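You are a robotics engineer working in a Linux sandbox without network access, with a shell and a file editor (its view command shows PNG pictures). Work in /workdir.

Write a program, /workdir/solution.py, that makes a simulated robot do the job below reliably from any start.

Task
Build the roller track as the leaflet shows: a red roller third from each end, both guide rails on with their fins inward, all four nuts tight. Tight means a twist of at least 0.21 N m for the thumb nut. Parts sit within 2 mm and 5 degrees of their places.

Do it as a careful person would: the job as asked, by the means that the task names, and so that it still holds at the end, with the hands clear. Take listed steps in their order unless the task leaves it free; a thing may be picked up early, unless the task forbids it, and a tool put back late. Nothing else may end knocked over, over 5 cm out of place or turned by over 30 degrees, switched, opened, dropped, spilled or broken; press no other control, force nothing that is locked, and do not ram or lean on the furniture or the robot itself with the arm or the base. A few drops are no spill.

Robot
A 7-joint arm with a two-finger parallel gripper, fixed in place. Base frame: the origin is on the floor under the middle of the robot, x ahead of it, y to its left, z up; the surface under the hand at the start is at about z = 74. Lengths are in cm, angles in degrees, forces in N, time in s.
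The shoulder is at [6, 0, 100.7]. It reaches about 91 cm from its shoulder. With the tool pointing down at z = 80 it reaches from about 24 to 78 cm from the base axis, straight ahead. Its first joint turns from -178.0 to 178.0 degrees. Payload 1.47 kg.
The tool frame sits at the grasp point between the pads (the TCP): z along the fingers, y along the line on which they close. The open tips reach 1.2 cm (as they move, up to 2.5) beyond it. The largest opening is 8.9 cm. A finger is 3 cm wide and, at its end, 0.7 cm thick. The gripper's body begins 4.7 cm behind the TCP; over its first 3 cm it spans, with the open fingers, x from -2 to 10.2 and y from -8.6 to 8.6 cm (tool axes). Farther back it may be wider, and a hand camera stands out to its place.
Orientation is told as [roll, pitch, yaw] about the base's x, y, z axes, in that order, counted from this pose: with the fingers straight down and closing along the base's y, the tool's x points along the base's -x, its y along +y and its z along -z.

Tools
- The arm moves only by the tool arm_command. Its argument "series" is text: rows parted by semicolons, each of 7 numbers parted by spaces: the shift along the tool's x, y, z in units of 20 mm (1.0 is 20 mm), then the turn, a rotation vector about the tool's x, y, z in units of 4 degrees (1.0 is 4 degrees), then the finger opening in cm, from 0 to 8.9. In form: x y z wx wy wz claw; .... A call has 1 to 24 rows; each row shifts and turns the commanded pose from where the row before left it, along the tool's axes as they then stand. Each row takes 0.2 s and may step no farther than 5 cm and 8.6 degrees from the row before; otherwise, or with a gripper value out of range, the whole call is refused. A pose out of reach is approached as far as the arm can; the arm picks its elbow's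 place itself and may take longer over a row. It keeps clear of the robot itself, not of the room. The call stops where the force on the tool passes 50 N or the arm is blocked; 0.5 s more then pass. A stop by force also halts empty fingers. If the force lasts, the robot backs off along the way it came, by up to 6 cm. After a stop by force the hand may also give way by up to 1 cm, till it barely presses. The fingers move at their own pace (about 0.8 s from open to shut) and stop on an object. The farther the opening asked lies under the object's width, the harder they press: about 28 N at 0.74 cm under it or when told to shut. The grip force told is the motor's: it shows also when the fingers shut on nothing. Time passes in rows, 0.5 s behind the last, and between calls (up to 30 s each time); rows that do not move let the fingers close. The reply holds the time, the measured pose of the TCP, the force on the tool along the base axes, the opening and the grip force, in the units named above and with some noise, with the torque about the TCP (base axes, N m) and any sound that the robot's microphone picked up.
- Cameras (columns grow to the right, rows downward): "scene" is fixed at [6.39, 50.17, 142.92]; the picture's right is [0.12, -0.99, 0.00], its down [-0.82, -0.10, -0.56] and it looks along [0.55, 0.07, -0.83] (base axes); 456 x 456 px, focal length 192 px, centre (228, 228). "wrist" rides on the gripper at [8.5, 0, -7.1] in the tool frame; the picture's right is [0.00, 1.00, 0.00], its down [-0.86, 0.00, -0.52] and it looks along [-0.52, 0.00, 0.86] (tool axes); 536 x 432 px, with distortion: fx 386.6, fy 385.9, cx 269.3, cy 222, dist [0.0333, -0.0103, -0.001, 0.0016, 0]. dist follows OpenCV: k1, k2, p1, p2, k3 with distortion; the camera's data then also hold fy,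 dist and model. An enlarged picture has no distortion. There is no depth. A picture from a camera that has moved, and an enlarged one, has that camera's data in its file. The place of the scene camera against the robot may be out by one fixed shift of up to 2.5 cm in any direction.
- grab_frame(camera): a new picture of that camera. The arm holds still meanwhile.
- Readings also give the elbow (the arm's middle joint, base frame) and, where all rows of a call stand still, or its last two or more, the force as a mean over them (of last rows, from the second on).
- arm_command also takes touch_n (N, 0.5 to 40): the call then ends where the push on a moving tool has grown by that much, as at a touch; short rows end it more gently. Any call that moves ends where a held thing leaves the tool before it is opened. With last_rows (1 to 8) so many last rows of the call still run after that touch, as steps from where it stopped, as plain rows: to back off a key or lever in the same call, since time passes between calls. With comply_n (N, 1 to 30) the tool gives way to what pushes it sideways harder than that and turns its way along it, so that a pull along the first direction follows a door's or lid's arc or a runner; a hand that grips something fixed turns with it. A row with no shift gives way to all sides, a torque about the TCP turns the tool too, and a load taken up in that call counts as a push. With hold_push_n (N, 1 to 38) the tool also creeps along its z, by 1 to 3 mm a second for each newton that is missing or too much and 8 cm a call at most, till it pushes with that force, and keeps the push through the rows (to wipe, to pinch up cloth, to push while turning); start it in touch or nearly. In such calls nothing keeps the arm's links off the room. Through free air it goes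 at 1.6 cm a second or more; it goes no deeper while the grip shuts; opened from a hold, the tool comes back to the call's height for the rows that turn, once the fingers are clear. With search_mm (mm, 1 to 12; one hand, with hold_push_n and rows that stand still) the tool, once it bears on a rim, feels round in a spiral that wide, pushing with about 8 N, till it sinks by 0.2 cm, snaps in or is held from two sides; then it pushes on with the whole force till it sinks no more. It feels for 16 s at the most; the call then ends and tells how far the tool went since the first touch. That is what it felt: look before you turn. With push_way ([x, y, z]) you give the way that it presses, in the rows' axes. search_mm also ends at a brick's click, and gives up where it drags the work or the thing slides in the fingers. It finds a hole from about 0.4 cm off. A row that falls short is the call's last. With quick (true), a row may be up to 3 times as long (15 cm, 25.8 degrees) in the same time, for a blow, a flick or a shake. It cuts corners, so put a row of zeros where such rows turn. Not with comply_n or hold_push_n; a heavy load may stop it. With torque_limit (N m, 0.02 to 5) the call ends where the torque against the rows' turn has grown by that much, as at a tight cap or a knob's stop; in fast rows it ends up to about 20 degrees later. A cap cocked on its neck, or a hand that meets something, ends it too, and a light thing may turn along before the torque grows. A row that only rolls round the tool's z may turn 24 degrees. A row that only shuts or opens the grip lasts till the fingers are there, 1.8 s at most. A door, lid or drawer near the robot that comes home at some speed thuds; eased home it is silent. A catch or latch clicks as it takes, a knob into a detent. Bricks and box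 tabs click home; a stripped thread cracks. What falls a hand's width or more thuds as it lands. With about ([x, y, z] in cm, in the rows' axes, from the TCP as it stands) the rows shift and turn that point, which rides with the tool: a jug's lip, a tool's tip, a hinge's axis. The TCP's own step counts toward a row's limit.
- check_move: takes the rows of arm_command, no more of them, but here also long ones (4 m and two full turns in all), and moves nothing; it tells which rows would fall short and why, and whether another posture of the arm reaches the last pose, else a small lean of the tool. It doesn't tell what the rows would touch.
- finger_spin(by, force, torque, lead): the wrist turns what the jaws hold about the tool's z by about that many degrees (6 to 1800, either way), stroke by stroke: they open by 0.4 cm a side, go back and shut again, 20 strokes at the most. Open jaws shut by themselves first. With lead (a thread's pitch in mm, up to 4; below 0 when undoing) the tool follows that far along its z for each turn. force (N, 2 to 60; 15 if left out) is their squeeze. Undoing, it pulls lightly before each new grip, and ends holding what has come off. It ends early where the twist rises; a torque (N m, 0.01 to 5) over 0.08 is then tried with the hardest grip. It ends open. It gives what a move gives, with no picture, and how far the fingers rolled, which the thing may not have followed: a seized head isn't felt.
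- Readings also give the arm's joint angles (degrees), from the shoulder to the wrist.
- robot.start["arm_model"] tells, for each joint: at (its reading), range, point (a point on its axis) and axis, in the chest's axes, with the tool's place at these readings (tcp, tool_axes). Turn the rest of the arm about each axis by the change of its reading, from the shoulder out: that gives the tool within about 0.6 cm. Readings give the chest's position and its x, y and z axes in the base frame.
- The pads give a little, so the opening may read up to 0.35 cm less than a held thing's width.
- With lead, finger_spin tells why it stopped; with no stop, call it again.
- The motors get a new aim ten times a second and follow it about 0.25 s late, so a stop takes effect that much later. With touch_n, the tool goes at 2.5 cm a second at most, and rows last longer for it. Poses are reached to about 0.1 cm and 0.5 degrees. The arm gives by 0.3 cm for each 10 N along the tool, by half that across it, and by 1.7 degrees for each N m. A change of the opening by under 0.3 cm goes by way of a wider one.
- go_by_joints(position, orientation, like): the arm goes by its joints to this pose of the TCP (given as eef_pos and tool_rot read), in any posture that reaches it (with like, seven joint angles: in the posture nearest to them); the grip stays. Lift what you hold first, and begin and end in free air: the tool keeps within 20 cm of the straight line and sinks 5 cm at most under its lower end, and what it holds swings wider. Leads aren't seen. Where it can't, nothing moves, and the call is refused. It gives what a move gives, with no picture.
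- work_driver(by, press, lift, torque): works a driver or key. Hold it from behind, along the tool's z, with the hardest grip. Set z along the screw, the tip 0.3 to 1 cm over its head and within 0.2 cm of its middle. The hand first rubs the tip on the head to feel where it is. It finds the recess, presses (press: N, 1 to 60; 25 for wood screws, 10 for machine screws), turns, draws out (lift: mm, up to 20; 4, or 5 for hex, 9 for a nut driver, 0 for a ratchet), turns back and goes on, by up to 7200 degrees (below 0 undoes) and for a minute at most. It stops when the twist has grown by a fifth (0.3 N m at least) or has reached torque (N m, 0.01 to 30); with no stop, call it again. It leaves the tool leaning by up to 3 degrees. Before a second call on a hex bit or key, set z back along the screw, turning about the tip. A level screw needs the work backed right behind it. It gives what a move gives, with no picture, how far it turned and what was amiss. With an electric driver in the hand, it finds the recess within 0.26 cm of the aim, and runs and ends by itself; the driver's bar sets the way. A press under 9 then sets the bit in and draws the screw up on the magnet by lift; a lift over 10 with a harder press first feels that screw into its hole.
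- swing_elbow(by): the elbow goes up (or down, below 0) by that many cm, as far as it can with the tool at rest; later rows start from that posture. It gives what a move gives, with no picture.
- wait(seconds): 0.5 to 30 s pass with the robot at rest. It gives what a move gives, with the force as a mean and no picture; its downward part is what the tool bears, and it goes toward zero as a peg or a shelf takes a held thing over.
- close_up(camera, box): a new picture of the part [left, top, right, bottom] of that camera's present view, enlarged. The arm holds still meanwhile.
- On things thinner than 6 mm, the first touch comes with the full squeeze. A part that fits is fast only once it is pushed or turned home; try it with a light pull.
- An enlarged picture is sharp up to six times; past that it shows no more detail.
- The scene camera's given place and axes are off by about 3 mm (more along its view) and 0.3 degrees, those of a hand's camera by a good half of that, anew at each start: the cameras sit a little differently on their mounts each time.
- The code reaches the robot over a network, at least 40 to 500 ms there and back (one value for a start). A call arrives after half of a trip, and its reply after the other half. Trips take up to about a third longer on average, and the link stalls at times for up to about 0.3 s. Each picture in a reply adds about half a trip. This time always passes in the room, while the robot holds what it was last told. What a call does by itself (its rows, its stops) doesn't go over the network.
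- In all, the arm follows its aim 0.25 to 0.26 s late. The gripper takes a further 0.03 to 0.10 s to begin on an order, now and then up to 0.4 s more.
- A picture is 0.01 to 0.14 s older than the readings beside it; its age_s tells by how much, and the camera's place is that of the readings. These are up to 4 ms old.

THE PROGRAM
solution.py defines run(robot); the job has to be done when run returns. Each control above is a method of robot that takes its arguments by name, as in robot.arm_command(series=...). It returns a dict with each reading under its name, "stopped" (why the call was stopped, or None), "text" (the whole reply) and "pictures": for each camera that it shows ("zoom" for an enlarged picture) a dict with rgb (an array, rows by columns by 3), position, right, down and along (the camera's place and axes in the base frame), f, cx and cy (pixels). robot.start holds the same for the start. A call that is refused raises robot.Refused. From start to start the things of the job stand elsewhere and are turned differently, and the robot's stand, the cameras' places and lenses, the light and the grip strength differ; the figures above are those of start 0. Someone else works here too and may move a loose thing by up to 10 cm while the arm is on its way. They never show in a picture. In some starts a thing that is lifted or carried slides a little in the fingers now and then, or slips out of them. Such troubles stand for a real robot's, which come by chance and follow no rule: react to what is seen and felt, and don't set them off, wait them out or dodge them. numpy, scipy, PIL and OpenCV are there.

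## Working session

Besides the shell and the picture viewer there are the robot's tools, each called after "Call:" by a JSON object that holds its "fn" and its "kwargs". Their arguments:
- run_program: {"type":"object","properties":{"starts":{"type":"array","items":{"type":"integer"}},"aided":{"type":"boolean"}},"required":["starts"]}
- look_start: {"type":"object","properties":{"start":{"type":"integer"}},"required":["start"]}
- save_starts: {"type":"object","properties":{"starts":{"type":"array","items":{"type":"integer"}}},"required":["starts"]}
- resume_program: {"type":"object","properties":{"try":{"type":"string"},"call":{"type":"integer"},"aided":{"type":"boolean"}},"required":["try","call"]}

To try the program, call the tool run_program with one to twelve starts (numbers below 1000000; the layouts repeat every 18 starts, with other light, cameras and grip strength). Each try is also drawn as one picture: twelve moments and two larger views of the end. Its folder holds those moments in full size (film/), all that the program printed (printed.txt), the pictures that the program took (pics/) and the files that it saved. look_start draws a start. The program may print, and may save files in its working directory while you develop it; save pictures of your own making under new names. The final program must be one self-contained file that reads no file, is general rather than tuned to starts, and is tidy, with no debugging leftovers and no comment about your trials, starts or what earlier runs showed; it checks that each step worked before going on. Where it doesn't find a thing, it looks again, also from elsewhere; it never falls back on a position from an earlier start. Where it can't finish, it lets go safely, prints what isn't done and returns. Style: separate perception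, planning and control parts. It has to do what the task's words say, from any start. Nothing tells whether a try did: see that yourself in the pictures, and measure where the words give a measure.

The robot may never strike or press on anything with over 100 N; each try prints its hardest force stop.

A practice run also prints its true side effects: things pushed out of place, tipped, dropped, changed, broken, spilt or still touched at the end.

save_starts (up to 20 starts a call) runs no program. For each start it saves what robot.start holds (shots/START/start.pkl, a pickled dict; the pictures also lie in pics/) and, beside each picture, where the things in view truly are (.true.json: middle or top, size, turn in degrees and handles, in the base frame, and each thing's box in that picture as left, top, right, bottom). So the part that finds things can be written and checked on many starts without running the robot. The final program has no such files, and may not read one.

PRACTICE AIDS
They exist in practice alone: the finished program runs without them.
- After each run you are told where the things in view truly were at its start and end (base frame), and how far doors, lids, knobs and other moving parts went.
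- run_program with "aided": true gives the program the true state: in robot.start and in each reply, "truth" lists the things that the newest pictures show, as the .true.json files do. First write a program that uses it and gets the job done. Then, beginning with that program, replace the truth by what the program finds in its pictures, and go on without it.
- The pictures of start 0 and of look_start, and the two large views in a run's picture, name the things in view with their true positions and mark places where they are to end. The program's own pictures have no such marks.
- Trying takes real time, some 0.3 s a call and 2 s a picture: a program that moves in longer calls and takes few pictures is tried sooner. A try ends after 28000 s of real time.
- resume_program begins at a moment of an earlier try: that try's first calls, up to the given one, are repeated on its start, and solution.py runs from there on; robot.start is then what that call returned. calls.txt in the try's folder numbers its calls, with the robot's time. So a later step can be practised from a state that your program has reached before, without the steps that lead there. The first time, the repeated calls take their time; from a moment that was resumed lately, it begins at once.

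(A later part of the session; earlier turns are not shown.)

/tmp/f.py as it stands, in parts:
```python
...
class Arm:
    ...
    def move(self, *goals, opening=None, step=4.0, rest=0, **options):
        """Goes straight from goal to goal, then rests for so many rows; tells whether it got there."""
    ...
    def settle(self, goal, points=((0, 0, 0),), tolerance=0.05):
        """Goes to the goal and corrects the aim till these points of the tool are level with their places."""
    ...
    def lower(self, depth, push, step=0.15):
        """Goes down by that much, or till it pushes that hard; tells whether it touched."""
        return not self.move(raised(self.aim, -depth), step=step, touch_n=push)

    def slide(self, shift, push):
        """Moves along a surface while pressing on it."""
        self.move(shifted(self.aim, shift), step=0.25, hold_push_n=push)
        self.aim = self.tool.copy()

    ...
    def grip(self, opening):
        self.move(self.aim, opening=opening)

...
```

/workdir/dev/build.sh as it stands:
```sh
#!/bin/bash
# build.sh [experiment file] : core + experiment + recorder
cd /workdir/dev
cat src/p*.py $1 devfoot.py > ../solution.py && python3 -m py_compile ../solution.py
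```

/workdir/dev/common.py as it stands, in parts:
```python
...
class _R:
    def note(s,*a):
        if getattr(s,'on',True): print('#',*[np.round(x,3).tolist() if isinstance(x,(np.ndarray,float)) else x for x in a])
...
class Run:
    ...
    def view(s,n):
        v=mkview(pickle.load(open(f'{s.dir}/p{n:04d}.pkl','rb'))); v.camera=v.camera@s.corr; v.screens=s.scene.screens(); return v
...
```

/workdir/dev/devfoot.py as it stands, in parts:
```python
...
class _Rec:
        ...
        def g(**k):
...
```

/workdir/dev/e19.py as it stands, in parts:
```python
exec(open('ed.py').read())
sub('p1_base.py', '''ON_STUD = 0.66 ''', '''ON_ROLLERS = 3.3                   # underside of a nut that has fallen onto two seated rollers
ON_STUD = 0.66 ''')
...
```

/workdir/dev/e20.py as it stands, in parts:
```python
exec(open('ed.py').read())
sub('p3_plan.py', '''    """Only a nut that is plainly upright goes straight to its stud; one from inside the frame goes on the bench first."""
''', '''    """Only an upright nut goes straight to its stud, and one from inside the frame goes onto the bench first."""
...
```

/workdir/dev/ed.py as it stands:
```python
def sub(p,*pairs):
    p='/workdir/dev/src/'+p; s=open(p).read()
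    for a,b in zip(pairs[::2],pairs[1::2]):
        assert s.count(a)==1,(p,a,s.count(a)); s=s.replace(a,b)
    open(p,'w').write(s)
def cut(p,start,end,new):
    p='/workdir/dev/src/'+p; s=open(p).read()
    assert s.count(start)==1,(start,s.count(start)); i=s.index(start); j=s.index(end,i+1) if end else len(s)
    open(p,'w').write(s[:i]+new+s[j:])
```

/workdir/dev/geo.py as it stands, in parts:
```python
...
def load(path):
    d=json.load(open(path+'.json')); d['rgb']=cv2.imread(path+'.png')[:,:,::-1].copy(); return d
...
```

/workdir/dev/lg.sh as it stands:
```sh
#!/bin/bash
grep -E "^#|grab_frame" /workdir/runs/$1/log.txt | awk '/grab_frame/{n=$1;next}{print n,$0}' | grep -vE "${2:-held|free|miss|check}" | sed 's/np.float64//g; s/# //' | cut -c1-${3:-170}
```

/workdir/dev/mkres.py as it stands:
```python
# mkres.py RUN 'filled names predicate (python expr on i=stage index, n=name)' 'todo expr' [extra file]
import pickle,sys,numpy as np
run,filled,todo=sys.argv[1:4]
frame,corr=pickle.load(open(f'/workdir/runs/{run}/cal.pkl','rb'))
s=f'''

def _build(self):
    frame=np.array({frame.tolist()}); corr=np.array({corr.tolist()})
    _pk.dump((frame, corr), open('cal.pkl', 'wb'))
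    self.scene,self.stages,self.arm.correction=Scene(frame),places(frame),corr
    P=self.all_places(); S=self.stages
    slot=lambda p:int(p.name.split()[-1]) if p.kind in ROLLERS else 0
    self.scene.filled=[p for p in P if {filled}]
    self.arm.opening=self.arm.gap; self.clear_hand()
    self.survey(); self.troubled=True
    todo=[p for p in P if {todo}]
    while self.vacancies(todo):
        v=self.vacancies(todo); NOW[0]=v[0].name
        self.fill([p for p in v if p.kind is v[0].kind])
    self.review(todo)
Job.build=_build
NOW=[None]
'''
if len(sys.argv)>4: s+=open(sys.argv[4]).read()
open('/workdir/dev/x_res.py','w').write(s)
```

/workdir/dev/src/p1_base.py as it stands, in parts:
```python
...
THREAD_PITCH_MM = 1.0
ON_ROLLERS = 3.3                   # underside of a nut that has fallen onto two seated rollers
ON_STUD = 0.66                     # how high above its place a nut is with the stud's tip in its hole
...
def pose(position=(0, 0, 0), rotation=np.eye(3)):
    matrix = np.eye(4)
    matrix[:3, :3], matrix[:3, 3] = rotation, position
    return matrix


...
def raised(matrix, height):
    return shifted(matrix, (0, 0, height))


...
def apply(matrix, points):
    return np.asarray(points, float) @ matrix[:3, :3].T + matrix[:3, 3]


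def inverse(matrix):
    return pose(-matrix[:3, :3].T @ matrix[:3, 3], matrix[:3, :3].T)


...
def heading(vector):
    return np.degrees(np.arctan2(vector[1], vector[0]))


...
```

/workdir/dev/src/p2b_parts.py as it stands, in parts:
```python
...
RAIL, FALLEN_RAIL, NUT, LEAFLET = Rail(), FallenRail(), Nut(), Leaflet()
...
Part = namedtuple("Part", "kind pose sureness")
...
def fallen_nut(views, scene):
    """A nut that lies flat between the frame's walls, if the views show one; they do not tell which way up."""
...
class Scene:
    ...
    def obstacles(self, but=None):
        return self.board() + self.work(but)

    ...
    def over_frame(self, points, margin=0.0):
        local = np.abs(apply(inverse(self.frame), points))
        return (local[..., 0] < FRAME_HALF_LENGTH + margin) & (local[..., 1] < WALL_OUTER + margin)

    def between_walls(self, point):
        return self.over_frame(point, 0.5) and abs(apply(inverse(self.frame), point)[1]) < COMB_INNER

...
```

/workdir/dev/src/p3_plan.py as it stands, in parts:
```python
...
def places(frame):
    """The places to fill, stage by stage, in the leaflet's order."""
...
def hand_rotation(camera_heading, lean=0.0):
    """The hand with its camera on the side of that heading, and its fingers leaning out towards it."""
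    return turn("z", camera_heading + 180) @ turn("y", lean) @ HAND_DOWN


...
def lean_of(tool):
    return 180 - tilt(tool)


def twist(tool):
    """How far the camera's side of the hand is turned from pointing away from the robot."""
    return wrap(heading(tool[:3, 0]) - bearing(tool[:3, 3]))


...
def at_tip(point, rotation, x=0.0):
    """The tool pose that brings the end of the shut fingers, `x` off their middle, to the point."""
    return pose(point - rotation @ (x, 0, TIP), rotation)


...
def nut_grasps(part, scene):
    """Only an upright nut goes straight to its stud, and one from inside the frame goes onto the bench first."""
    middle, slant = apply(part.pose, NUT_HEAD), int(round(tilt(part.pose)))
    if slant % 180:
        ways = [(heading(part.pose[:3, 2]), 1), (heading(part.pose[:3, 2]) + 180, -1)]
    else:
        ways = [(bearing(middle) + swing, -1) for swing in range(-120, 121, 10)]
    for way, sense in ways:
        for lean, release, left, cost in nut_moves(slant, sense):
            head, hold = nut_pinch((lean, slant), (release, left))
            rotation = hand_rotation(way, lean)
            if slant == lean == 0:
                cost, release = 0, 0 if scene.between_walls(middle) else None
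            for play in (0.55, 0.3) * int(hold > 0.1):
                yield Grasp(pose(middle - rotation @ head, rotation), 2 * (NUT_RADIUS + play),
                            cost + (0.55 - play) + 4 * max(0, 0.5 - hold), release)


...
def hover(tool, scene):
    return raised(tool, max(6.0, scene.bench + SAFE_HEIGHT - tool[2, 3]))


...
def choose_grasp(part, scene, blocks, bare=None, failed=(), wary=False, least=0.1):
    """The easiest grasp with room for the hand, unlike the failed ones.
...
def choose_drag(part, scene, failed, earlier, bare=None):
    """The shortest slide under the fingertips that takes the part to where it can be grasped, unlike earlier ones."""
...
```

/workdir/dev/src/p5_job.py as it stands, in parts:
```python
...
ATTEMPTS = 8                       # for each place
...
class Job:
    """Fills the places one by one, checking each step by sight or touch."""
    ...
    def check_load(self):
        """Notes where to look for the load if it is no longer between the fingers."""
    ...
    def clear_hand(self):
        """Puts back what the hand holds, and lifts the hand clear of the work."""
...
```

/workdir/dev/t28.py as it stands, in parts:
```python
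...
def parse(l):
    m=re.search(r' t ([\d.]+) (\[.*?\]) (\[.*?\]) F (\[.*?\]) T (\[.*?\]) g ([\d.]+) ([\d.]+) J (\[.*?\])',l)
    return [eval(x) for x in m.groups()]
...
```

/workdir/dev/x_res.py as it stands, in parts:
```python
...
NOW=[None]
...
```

View /workdir/dev/v.png

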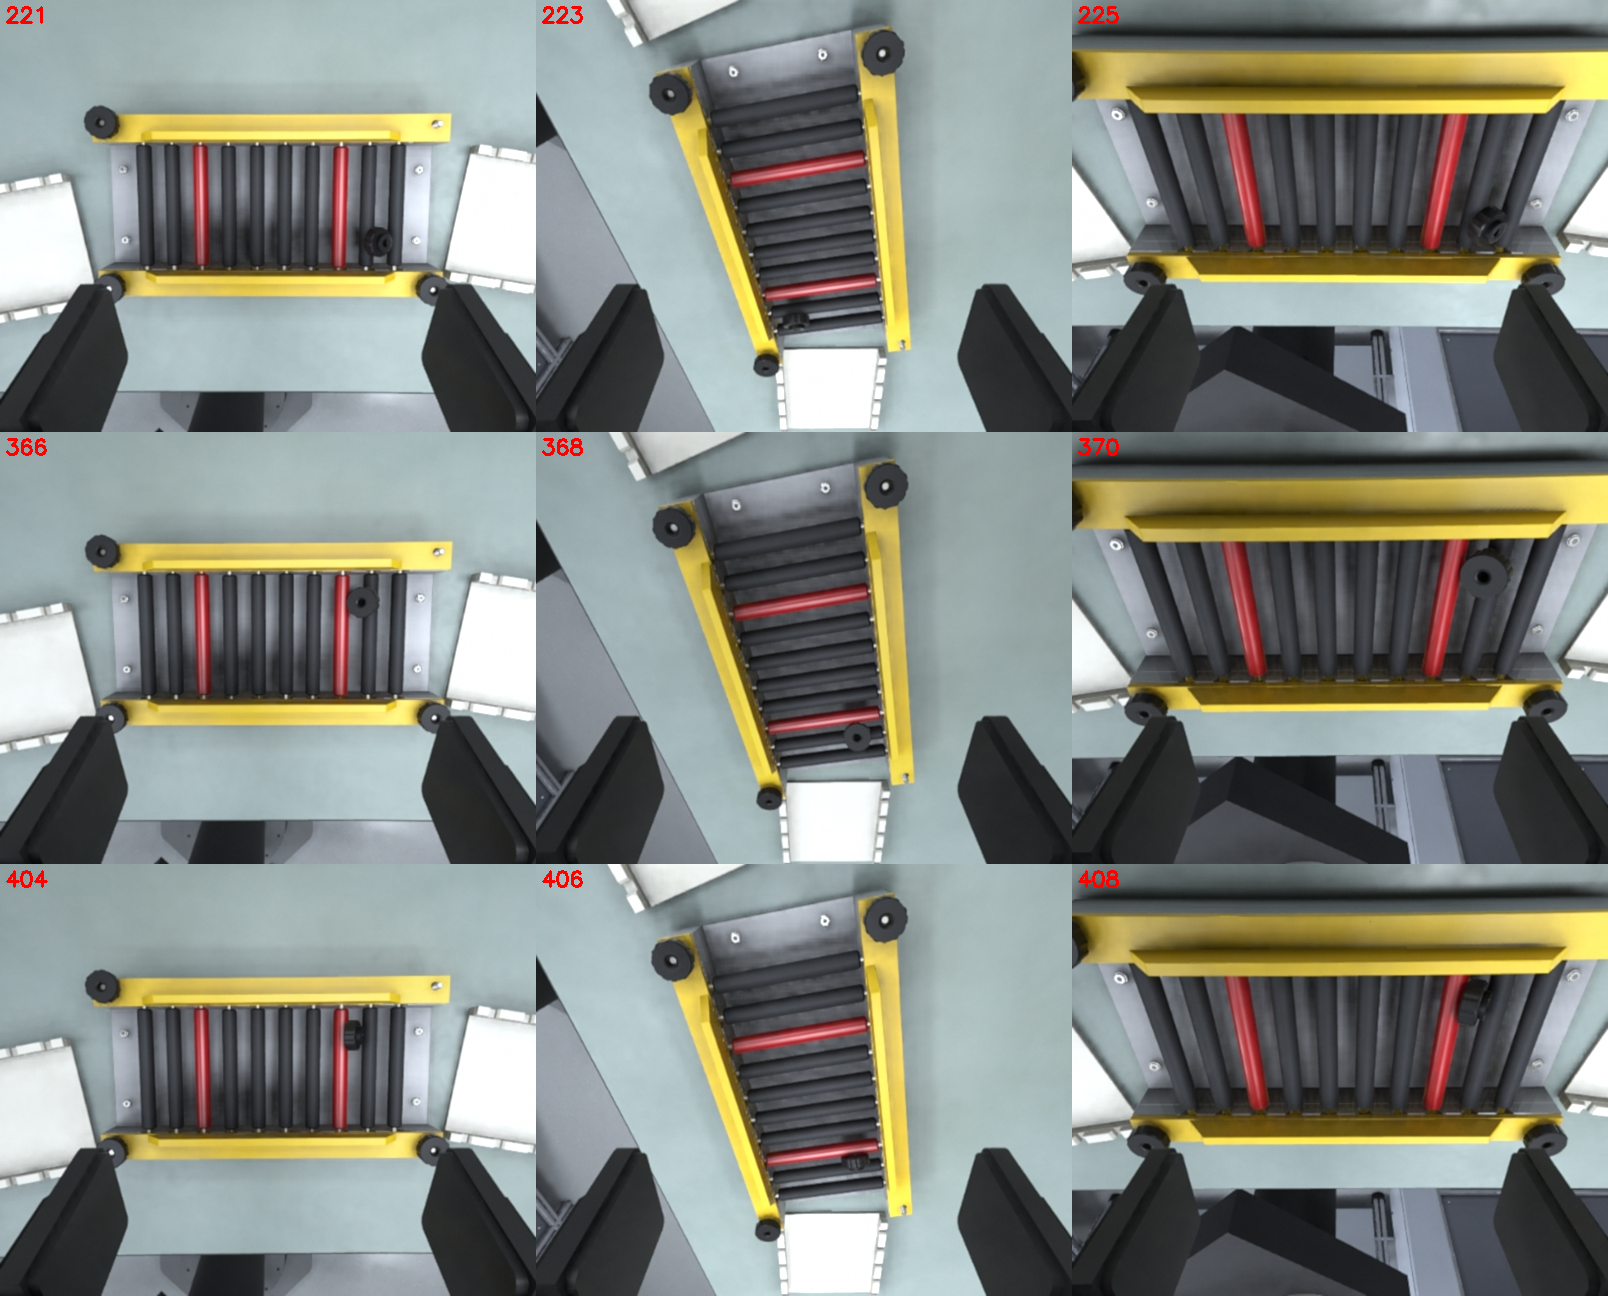

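```bash
cd /workdir/dev; cat > e21.py <<'EOF'
exec(open('ed.py').read())
sub('p1_base.py', 'ON_ROLLERS = 3.3 ', 'ON_ROLLERS = 3.4 ')
sub('p3_plan.py', '''    """Only an upright nut goes straight to its stud, and one from inside the frame goes onto the bench first."""
''', '''    """Only an upright nut goes straight to its stud.

    One inside the frame may be tilted or upside down, so it is best pinched along the rollers, and put down first.
    """
''',
'''            if slant == lean == 0:
                cost, release = 0, 0 if scene.between_walls(middle) else None
''', '''            if slant == lean == 0 and scene.between_walls(middle):
                cost, release = 4 * abs(rotation[:, 1] @ scene.frame[:3, 0]), 0
            elif slant == lean == 0:
                cost, release = 0, None
''')
EOF
python3 e21.py; awk 'length>120 && !/#DEV/ {print FILENAME": "FNR": "length}' src/*.py
cat > t42.py <<'EOF'
from common import *
R=Run('036_start138'); sc=R.scene
P=[p for s in places(R.frame) for p in s]; sc.filled=[p for p in P if p.name!='far right nut']
def show(g): return None if g is None else (apply(inverse(R.frame),g.tool[:3,3]).round(2),round(heading(g.tool[:3,0])-heading(R.frame[:3,0])),round(lean_of(g.tool)),g[1:])
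for ns in ([221,223,225,227],[366,368,370,372],[404,406,408,410]):
    part=fallen_nut([R.view(n) for n in ns],sc)
    if part: print('grasp',show(choose_grasp(part,sc,sc.obstacles(but=part))))
for spot in [(0,0,3.4),(5.2,2,3.4),(5.2,2.6,3.4),(5.2,3,3.4),(5.2,4.2,3.4),(-14,4,.4),(14,-4,.4),(14.2,0,.4),(15.4,4.4,.4),(13.4,2,.4)]:
    part=Part(NUT,R.frame@pose(spot),1.0); g=choose_grasp(part,sc,sc.obstacles(but=part)); print(spot,show(g))
    if g is None:
        t=time.time(); d=choose_drag(part,sc,[],[]); print('   drag',None if d is None else (R.frame[:3,:3].T@d.shift).round(2),round(time.time()-t))
EOF
python3 t42.py
```

```text
# disc [10.2, -3.0, 3.4] 0.49100167
grasp (array([10.08, -2.42,  6.18]), 101, 5, (3.9, np.float64(4.944401065116223), 5))
# disc [8.0, 3.0, 3.4] 1.0049745
grasp (array([8.05, 3.59, 6.18]), 86, 5, (3.9, np.float64(4.937946736057036), 5))
# disc [-5.6, 3.8, 3.4] 0.28798652
(0, 0, 3.4) (array([-0.  ,  0.  ,  6.15]), 3, 0, (3.9, np.float64(2.0863764197545382), 0))
(5.2, 2, 3.4) (array([5.2 , 2.  , 6.15]), -2, 0, (3.9, np.float64(1.949901252107782), 0))
(5.2, 2.6, 3.4) (array([5.2 , 2.6 , 6.15]), -2, 0, (3.4, np.float64(2.4869481712174375), 0))
(5.2, 3, 3.4) (array([5.22, 3.59, 6.18]), 88, 5, (3.9, np.float64(4.713869800884878), 5))
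(5.2, 4.2, 3.4) (array([5.19, 3.61, 6.18]), 89, 5, (3.9, np.float64(4.708319096302115), -5))
(-14, 4, 0.4) None
   drag [-0.9 -4.   0. ] 0
(14, -4, 0.4) None
   drag [0.9 4.  0. ] 0
(14.2, 0, 0.4) (array([14.2 ,  0.  ,  3.15]), -2, 0, (3.9, np.float64(1.801436085054577), 0))
(15.4, 4.4, 0.4) (array([15.77,  3.94,  3.18]), 129, 5, (3.9, np.float64(5.294610089350169), -5))
(13.4, 2, 0.4) None
   drag None 0
```

```bash
cd /workdir/dev; sed -i 's/cost, release = 4 \* abs(rotation/cost, release = 2.5 * abs(rotation/' src/p3_plan.py; python3 t42.py | head -12
cat > x_nf.py <<'EOF'
SPOTS={'near left nut':((-14.9,0,0.4),(0.9,-3.9)),'near right nut':((5.2,0.5,3.35),None),'far left nut':((14.9,0,0.4),(-0.3,0.5))}
DONE=set(); ATTEMPTS=3; HIDE=[False]
def HOOK(job,path):
    key=NOW[0]
    if key in DONE or job.load.kind is not NUT or not job.scene.over_frame(path[-1][:3,3],0.5): return
    DONE.add(key); arm=job.arm; F=job.scene.frame
    arm.move(*[raised(p,1.5) for p in path],step=2.1)
    spot,push=SPOTS[key]; at=apply(F,spot)
    rot=min((hand_rotation(heading(F[:3,0])+k) for k in (0,180)),key=lambda r:abs(twist(pose(at,r))))
    goal=pose(at-rot@job.held[:3,3],rot)
    up=pose(np.r_[goal[:2,3],job.scene.bench+11],rot)
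    arm.move(raised(arm.aim,2),up,step=2.1)
    arm.settle(raised(goal,1.0),tolerance=0.1); arm.lower(1.2,3)
    REC.note('PUT',apply(inverse(F),(arm.tool@job.held)[:3,3]))
    arm.grip(3.5); arm.move(up,step=1.5); arm.grip(0)
    if push is not None:
        arm.settle(raised(at_tip(at+(0,0,1.4),rot),2),tolerance=0.1); arm.lower(2.4,3,step=0.2)
        arm.slide(F[:3,:3]@(*push,0),6); arm.move(hover(arm.aim,job.scene),step=1.5)
    HIDE[0]=True
    job.check_load()
_find=Job.find
def _fi(self,place):
    if HIDE[0]:
        self.scene.parts=[p for p in self.scene.parts if not self.scene.over_frame(p.pose[:3,3])]
        return None
    return _find(self,place)
Job.find=_fi
_put=Job.put_down
def _pu(self,*a):
    _put(self,*a); HIDE[0]=False
Job.put_down=_pu
_fill=Job.fill
def _f(self,v):
    try: _fill(self,v)
    except Setback as s:
        print('GAVE UP',s); self.clear_hand(); self.scene.filled.append(v[0]); HIDE[0]=False
Job.fill=_f
EOF
python3 mkres.py 033_start138 'p.kind is not NUT' 'p.kind is NUT and p.name!="far right nut"' x_nf.py; ./build.sh x_res.py
```

```text
# disc [10.2, -3.0, 3.4] 0.49100167
grasp (array([10.2 , -3.  ,  6.15]), 61, 0, (3.9, np.float64(3.656803588975258), 0))
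# disc [8.0, 3.0, 3.4] 1.0049745
grasp (array([8.  , 3.  , 6.15]), 66, 0, (3.9, np.float64(3.7317848931756012), 0))
# disc [-5.6, 3.8, 3.4] 0.28798652
(0, 0, 3.4) (array([-0.  ,  0.  ,  6.15]), 3, 0, (3.9, np.float64(1.9953382980114895), 0))
(5.2, 2, 3.4) (array([5.2 , 2.  , 6.15]), -2, 0, (3.9, np.float64(1.9026573006666205), 0))
(5.2, 2.6, 3.4) (array([5.2 , 2.6 , 6.15]), -2, 0, (3.4, np.float64(2.4430986864582707), 0))
(5.2, 3, 3.4) (array([5.2 , 3.  , 6.15]), 88, 0, (3.9, np.float64(3.4065113796173354), 0))
(5.2, 4.2, 3.4) (array([5.19, 3.61, 6.18]), 89, 5, (3.9, np.float64(4.708319096302115), -5))
(-14, 4, 0.4) None
   drag [-0.9 -4.   0. ] 0
```

Call:
{"fn": "resume_program", "kwargs": {"try": "033_start138", "call": 258}}

```text
start 138: the program ran to its end; ended at 1402 s after 265 calls; force stops 0; side effects: none; picture: runs/037_start138/film.png
truly, at the start (base frame, cm): roller middle [18.2, 50.7, 75.6], turned -34.0 degrees; roller middle [20.9, 48.8, 75.6], turned -34.0 degrees; brake roller middle [29.1, 43.2, 75.6], turned -34.0 degrees; roller middle [23.7, 46.9, 75.6], turned -34.0 degrees; roller middle [26.4, 45.1, 75.6], turned -34.0 degrees; roller middle [61.3, 14.0, 75.6], turned -54.0 degrees; roller middle [63.2, 11.4, 75.6], turned -54.0 degrees; brake roller middle [59.4, 16.7, 75.6], turned -54.0 degrees; roller middle [65.2, 8.7, 75.6], turned -54.0 degrees; roller middle [67.1, 6.0, 75.6], turned -54.0 degrees; guide rail middle [53.4, 38.8, 75.1], turned -42.0 degrees; guide rail middle [53.2, 50.4, 75.1], turned 134.0 degrees; thumb nut middle [37.1, 56.7, 74.7], turned -91.0 degrees; thumb nut middle [32.0, 65.3, 74.7], turned -123.0 degrees; thumb nut middle [72.5, 19.4, 74.7], turned 96.0 degrees; thumb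 nut middle [65.3, -6.0, 74.7], turned -2.0 degrees
truly, at the end (base frame, cm): roller middle [37.5, 40.0, 76.8], turned -45.0 degrees; roller middle [39.4, 38.2, 76.8], turned -45.0 degrees; brake roller middle [41.2, 36.3, 76.8], turned -45.0 degrees; roller middle [43.0, 34.4, 76.8], turned -45.0 degrees; roller middle [44.9, 32.6, 76.8], turned -45.0 degrees; roller middle [46.8, 30.8, 76.8], turned -45.0 degrees; roller middle [48.5, 28.9, 76.8], turned -45.0 degrees; brake roller middle [50.4, 27.0, 76.8], turned -45.0 degrees; roller middle [54.2, 23.5, 76.8], turned -45.0 degrees; roller middle [52.2, 25.3, 76.8], turned -45.0 degrees; guide rail middle [50.8, 36.7, 78.8], turned -45.0 degrees; guide rail middle [40.8, 26.7, 78.8], turned 135.0 degrees; thumb nut middle [50.9, 16.3, 78.8], turned 61.0 degrees; thumb nut middle [65.3, -6.0, 74.7], turned -2.0 degrees; roller rest middle [23.4, 47.1, 74.9], turned -34.0 degrees; roller rest middle [63.2, 11.4, 74.9], turned -54.0 degrees
near left nut: the part slipped out of the fingers
near left nut: the part slipped out of the fingers
near left nut: no loose nut is to be seen
GAVE UP gave up on the near left nut
near right nut: the part slipped out of the fingers
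far left nut: the part slipped out of the fingers
Not done: near left nut, far right nut.
```

```bash
cd /workdir/dev; ./lg.sh 037_start138 'xxxx' 200 | head -90
```

```text
6 leaflet [56.753, 59.757, 74.005] [('nut', [37.1, 56.7, 74.0], 1.0), ('nut', [31.9, 65.4, 74.0], 1.0), ('nut', [72.4, 19.4, 74.0], 1.0), ('nut', [65.2, -5.9, 74.0], 1.0)]
6 ===== near left nut 0
8 hint [37.057, 56.745, 74.005] 1.0 [([37.1, 56.7, 74.0], 1.0), ([31.9, 65.3, 74.0], 1.0)]
10 refit [37.077, 56.71, 74.017] nut [(0, (0.01), (0.97), (1.23)), (180, (0.46), (0.87), (1.03))]
10 grasp [37.075, 56.705, 76.755] tw 0.0 lean 0.0 3.9 0.0 None
10 PUT [-14.917, -0.049, 0.53]
10 SETBACK the part slipped out of the fingers
10 ===== near left nut 1
38 disc [-14.4, -3.8, 0.4] 0.8577658
38 drag [32.87, 39.152, 78.305] [2.33, 3.043, 0.0]
52 disc [-14.8, 0.0, 0.4] 1.2129623
52 grasp [35.271, 42.124, 77.155] tw 80.0 lean 0.0 3.9 1.552 0
52 SETBACK the part slipped out of the fingers
52 ===== near left nut 2
72 disc [-9.2, -1.6, 0.4] 0.28387186
72 SETBACK no loose nut is to be seen
72 ===== near right nut 0
74 hint [72.356, 19.447, 74.005] 1.0 [([72.4, 19.4, 74.0], 0.95)]
76 refit [72.424, 19.366, 73.995] nut [(0, (-0.01), (0.97), (1.19)), (180, (0.42), (0.9), (1.03))]
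76 grasp [72.428, 19.368, 76.755] tw 0.0 lean 0.0 3.9 0.0 None
76 PUT [5.165, 0.566, 3.29]
76 SETBACK the part slipped out of the fingers
76 ===== near right nut 1
98 disc [5.2, 0.6, 3.4] 1.1135274
98 grasp [49.854, 28.424, 80.155] tw -80.0 lean 0.0 3.9 1.922 0
110 hint [55.308, 41.249, 73.99] 1.0 [([55.3, 41.2, 74.0], 0.98)]
112 refit [55.362, 41.204, 73.996] nut [(0, (-0.01), (0.95), (1.09)), (180, (0.4), (0.93), (1.02))]
112 grasp [55.364, 41.206, 76.755] tw 0.0 lean 0.0 3.9 0.0 None
119 held nut [-0.118, 0.008, 2.775] was [-0.053, -0.0, 2.775] sup 1.0
119 miss [[0.003, 0.012, 1.26]]
119 height 0.62 [-0.014, -0.063, 0.62]
119 caught True 0.581 [-0.019, 0.102, 0.581]
119 nut top -0.035 True
137 check near right nut 1 sup 0.892 off [0.053, 0.042, 0.132] True
137 ===== far left nut 0
139 hint [31.875, 65.32, 74.005] 1.0 [([31.9, 65.3, 74.0], 1.0)]
141 refit [31.895, 65.3, 73.981] nut [(0, (-0.02), (0.98), (1.21)), (180, (0.42), (0.92), (1.07))]
141 grasp [31.898, 65.309, 76.755] tw 0.0 lean 0.0 3.9 0.0 None
141 PUT [14.787, -0.017, 0.52]
141 SETBACK the part slipped out of the fingers
141 ===== far left nut 1
170 disc [14.8, 0.2, 0.4] 1.0285761
170 grasp [56.368, 21.36, 77.155] tw -70.0 lean 0.0 3.9 1.544 0
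184 hint [24.12, 32.295, 74.005] 1.0 [([24.0, 32.3, 74.0], 1.0)]
186 refit [24.012, 32.195, 75.5] nut [(180, (0.09), (0.98), (1.11)), (0, (-0.37), (0.96), (0.96))]
191 refit [24.009, 32.195, 75.492] nut [(180, (0.09), (0.95), (1.15)), (176, (-0.01), (0.96), (1.13)), (0, (-0.38), (0.91), (0.94)), (1, (-0.39), (0.91), (0.92))]
191 grasp [22.691, 32.388, 76.714] tw -71.966 lean 60.0 3.9 25.77 -20
206 hint [26.055, 31.88, 75.72] 1.0 [([26.2, 31.5, 75.3], 1.0)]
208 refit [25.849, 32.275, 74.419] nut [(0, (0.41), (0.78), (0.8)), (180, (0.9), (0.76), (0.74))]
213 refit [26.232, 31.583, 75.415] nut [(89, (0.05), (0.99), (1.05)), (89, (0.05), (0.99), (1.05)), (92, (-0.04), (0.85), (0.88)), (93, (-0.05), (0.79), (0.82))]
213 grasp [25.098, 33.633, 77.027] tw 58.528 lean 20.0 3.9 9.711 60
229 hint [27.521, 30.663, 74.153] 1.0 [([27.5, 30.6, 74.0], 1.0)]
231 refit [27.471, 30.567, 74.086] nut [(0, (0.08), (0.96), (1.09)), (180, (0.49), (0.93), (1.02))]
231 grasp [27.456, 30.543, 76.755] tw 0.0 lean 0.0 3.9 0.0 None
239 held nut [-0.071, -0.046, 2.735] was [-0.031, 0.0, 2.735] sup 0.98
239 miss [[0.009, -0.006, 1.17]]
239 height 0.64 [0.045, 0.025, 0.64]
239 caught True 0.6 [-0.007, 0.11, 0.6]
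239 nut top -0.025 True
256 check far left nut 1 sup 0.873 off [0.055, 0.058, 0.117] True
258 check near left nut 1 sup 0.0 off [0.0, 0.0, 0.0] False
260 check near left nut 2 sup 0.045 off [0.413, 0.063, 0.11] False
265 check near left nut 4 sup 0.079 off [0.107, 0.115, 0.428] False
265 check near right nut 1 sup 0.95 off [0.025, 0.032, 0.007] True
265 check far left nut 1 sup 1.0 off [0.044, 0.036, 0.046] True
```

```bash
cd /workdir/dev; grep -A16 "disc \[-14.8" ../runs/037_start138/log.txt | cut -c1-230; echo; grep -A17 "disc \[14.8" ../runs/037_start138/log.txt | cut -c1-230; python3 -c "
from common import *
print(Run('037_start138').have)"
```

```text
# disc [-14.8, 0.0, 0.4] 1.2129623
# grasp [35.271, 42.124, 77.155] tw 80.0 lean 0.0 3.9 1.552 0
53 arm_co 24  t 680.6 [35.38, 42.09, 84.16] [0.0, 0.0, -44.7] F [-0.5, -0.5, 0.4] T [-0.03, 0.01, -0.07] g 3.93 0.1 J [90, 22, -38, 116, 18, 48, -93]  
54 arm_co 2  t 681.6 [35.4, 42.09, 84.18] [0.0, 0.0, -44.7] F [0.1, 0.0, 0.3] T [0.04, 0.0, -0.02] g 3.93 0.0 J [90, 22, -38, 116, 18, 48, -93]  {'mean force': [-0.06, 0.02, -0.21]}
55 arm_co 4 {'touch_n': 10} t 684.6 [35.29, 42.14, 78.64] [0.3, -0.3, -44.8] F [0.2, 1.4, 0.0] T [0.0, 0.01, -0.02] g 3.93 0.0 J [87, 28, -33, 118, 22, 40, -95]  
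56 arm_co 4 {'touch_n': 4} t 686.2 [35.23, 42.08, 77.27] [0.3, -0.4, -44.8] F [-0.3, -0.8, -0.5] T [0.04, 0.02, -0.02] g 3.93 0.0 J [86, 29, -32, 118, 23, 39, -96]  
57 arm_co 1  t 687.5 [35.23, 42.1, 77.3] [0.3, -0.3, -44.8] F [-0.8, -0.1, 0.5] T [0.0, -0.02, -0.04] g 2.8 23.1 J [86, 29, -32, 118, 23, 39, -96]  {'mean force': [0.03, 0.17, 0.11]}
58 arm_co 24  t 691.5 [29.46, 43.2, 80.65] [0.2, -0.3, -88.9] F [-1.0, 0.0, -0.1] T [0.05, -0.08, 0.03] g 0.0 18.1 J [101, 23, -40, 122, 22, 42, -45] stopped in row 16: the held thing left the tool; the commanded pose is now the m
# SETBACK the part slipped out of the fingers
59 arm_co 1  t 692.6 [29.59, 43.22, 80.69] [0.3, -0.2, -88.9] F [-0.1, -0.2, -0.1] T [0.03, -0.02, 0.03] g 0.6 0.0 J [101, 23, -40, 122, 22, 42, -45]  {'mean force': [-0.2, 0.01, 0.15]}
60 arm_co 4  t 694.1 [29.69, 43.22, 86.65] [0.3, -0.2, -88.9] F [-0.4, 0.0, -0.5] T [-0.02, 0.0, -0.03] g 0.6 0.0 J [103, 16, -44, 120, 14, 49, -40]  
# ===== near left nut 2
61 arm_co 9  t 696.5 [44.15, 29.91, 103.43] [-0.3, 25.3, -134.9] F [-0.1, 0.1, 0.9] T [-0.01, 0.02, 0.01] g 0.6 0.1 J [87, -24, -46, 131, -22, 42, 8]  
62 go_by_ 1 {'position': [44.10185644409064, 29.990003807959642, 103.4342100174186], 'orientation': [0.0, 24.999999999999996, -134.93185537329038], 'like': [np.float64(38.20631383292182), -20, 0, 120, 0, 50, 0]} t 698.3 [44.1, 30.
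63 arm_co 9  t 701.6 [29.49, 35.59, 93.0] [-0.2, 22.1, -123.7] F [-0.2, 0.7, -0.3] T [0.01, 0.02, 0.01] g 8.85 0.0 J [48, -19, 9, 150, 6, 26, -5]  {'mean force': [0.02, 0.37, -0.11]}
64 grab_frame {'camera': 'wrist'} 
65 arm_co 9  t 705.5 [43.88, 30.12, 103.59] [-0.3, 24.9, -134.9] F [0.3, 0.1, 0.1] T [-0.01, 0.01, 0.02] g 8.85 0.0 J [39, -16, -1, 131, 5, 40, -11]  {'mean force': [0.22, -0.01, 0.25]}

# disc [14.8, 0.2, 0.4] 1.0285761
# grasp [56.368, 21.36, 77.155] tw -70.0 lean 0.0 3.9 1.544 0
171 arm_co 8  t 1068.3 [56.2, 21.42, 84.24] [0.1, 0.3, 133.2] F [0.2, -0.6, 0.2] T [-0.01, -0.03, -0.03] g 3.89 0.1 J [53, 27, -34, 108, 18, 51, 58]  {'mean force': [0.1, -0.01, -0.49]}
172 arm_co 4 {'touch_n': 10} t 1071.3 [56.29, 21.43, 78.81] [0.1, 0.3, 133.2] F [-0.1, 0.2, 0.9] T [0.05, -0.02, -0.03] g 3.89 0.0 J [51, 32, -30, 109, 22, 44, 55]  
173 arm_co 2  t 1072.4 [56.3, 21.31, 79.1] [0.0, 0.3, 133.2] F [0.4, 0.4, -0.1] T [0.01, -0.01, 0.01] g 3.89 0.0 J [51, 32, -30, 109, 22, 44, 55]  
174 arm_co 2  t 1073.5 [56.39, 21.43, 79.09] [0.1, -0.4, 133.2] F [0.3, 0.7, -0.4] T [0.03, -0.01, -0.01] g 3.89 0.1 J [50, 32, -30, 109, 23, 45, 55]  
175 arm_co 5 {'touch_n': 4} t 1075.1 [56.29, 21.42, 77.1] [0.2, -0.5, 133.2] F [-0.2, 0.9, 0.3] T [0.0, 0.0, -0.05] g 3.89 0.0 J [49, 34, -29, 109, 24, 43, 54]  
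176 arm_co 1  t 1076.2 [56.3, 21.46, 77.14] [0.1, -0.4, 133.2] F [-0.3, 0.4, 0.2] T [-0.02, 0.01, 0.02] g 2.77 23.2 J [49, 34, -29, 109, 24, 43, 54]  {'mean force': [0.09, 0.38, 0.55]}
177 arm_co 20  t 1081.0 [67.81, 28.65, 79.81] [-0.2, 0.0, -155.3] F [-0.1, -1.3, -1.0] T [0.03, 0.02, -0.01] g 2.77 24.1 J [32, 54, -12, 64, 12, 62, -5]  {'mean force': [0.32, 0.01, -0.41]}
178 arm_co 3 {'touch_n': 10} t 1082.7 [67.71, 28.55, 77.64] [0.2, -0.2, -155.2] F [0.1, -0.2, -0.2] T [-0.01, 0.0, 0.01] g 2.77 23.9 J [34, 56, -14, 65, 14, 61, -6]  
179 arm_co 2  t 1083.8 [67.96, 28.6, 77.81] [0.2, -0.2, -155.2] F [0.2, 0.2, 0.6] T [0.0, 0.01, 0.0] g 2.77 23.4 J [33, 57, -14, 64, 14, 61, -6]  
180 arm_co 12 {'touch_n': 3} t 1086.8 [68.02, 28.72, 76.66] [0.2, -0.3, -155.2] F [-1.0, -0.2, 0.7] T [-0.01, 0.02, 0.0] g 2.77 23.6 J [33, 58, -14, 63, 14, 60, -6] stopped in row 11: the force on the tool changed by as much as wa
181 arm_co 1  t 1087.8 [68.02, 28.71, 76.65] [-0.3, -0.1, -155.2] F [0.5, 0.1, -0.3] T [0.01, -0.02, -0.01] g 3.62 0.0 J [33, 58, -14, 64, 14, 60, -6]  {'mean force': [-0.09, -0.22, 0.13]}
182 arm_co 6  t 1089.7 [67.85, 28.59, 84.67] [-0.3, 0.0, -155.2] F [0.0, -0.4, 0.1] T [-0.01, -0.01, 0.01] g 3.62 0.1 J [33, 51, -14, 62, 12, 68, -6]  
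183 arm_co 16  t 1094.1 [23.49, 30.92, 88.82] [0.2, 22.3, -119.3] F [0.1, -0.8, 0.4] T [0.02, -0.01, -0.02] g 8.88 0.1 J [58, -29, 3, 167, 4, 20, -3]  {'mean force': [-0.67, -0.06, -0.19]}
184 grab_frame {'camera': 'wrist'} 
# hint [24.12, 32.295, 74.005] 1.0 [([24.0, 32.3, 74.0], 1.0)]
185 arm_co 7  t 1097.9 [23.95, 32.03, 84.28] [-0.2, 0.4, -119.0] F [0.0, 0.4, 0.3] T [-0.01, 0.03, 0.0] g 8.88 0.2 J [56, -8, 5, 148, 1, 39, -1]  {'mean force': [-0.05, 0.26, -0.41]}
[2, 4, 6, 8, 10, 30, 32, 34, 36, 38, 46, 48, 50, 52, 64, 66, 68, 70, 72, 74, 76, 90, 92, 94, 96, 98, 110, 112, 119, 137, 139, 141, 162, 164, 166, 168, 170, 184, 186, 188, 191, 206, 208, 210, 213, 229, 231, 239, 256, 258, 260, 262, 265]
```

```bash
cd /workdir/dev; cp -r src src_bak11; cat > final.sh <<'EOF'
#!/bin/bash
cd /workdir/dev
cat src/p*.py | grep -v '#DEV' > ../solution.py && python3 -m py_compile ../solution.py
grep -n 'REC\b\|_pk\|DEV\|open(' ../solution.py
awk 'length>120 {print "long: "FNR}' ../solution.py
python3 - <<'PY'
import ast,re,builtins
src=open('/workdir/solution.py').read(); tree=ast.parse(src)
defs=[n.name for n in ast.walk(tree) if isinstance(n,(ast.FunctionDef,ast.ClassDef))]
for n in tree.body:
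    if isinstance(n,ast.Assign):
        for t in n.targets: defs+=[x.id for x in ast.walk(t) if isinstance(x,ast.Name)]
    if isinstance(n,(ast.Import,ast.ImportFrom)): defs+=[a.asname or a.name for a in n.names]
print('unused:',[d for d in set(defs) if len(re.findall(r'\b'+d+r'\b',src))<2 and d!='run'])
ns={}; exec(compile(src,'s','exec'),ns)
import symtable
def walk(t):
    for s in t.get_symbols():
        if s.is_global() and s.is_referenced() and s.get_name() not in ns and not hasattr(builtins,s.get_name()): print('undefined',s.get_name(),t.get_name())
    for c in t.get_children(): walk(c)
walk(symtable.symtable(src,'s','exec'))
for f in ast.walk(tree):
    if isinstance(f,ast.FunctionDef):
        st={x.id for x in ast.walk(f) if isinstance(x,ast.Name) and isinstance(x.ctx,ast.Store)}
        ld={x.id for x in ast.walk(f) if isinstance(x,ast.Name) and isinstance(x.ctx,ast.Load)}
        if st-ld-{'_'}: print('unused local',f.name,st-ld-{'_'})
PY
wc -l ../solution.py; md5sum ../solution.py
EOF
chmod +x final.sh; ./final.sh; grep -n -i 'start [0-9]\|trial\|earlier run\|debug\|todo' ../solution.py
```

```text
unused: []
2344 ../solution.py
24735f0a1a739978e57b513dbfdafc12  ../solution.py
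422:        def misses(trial):
425:                placement, camera = locate(trial, view)
```

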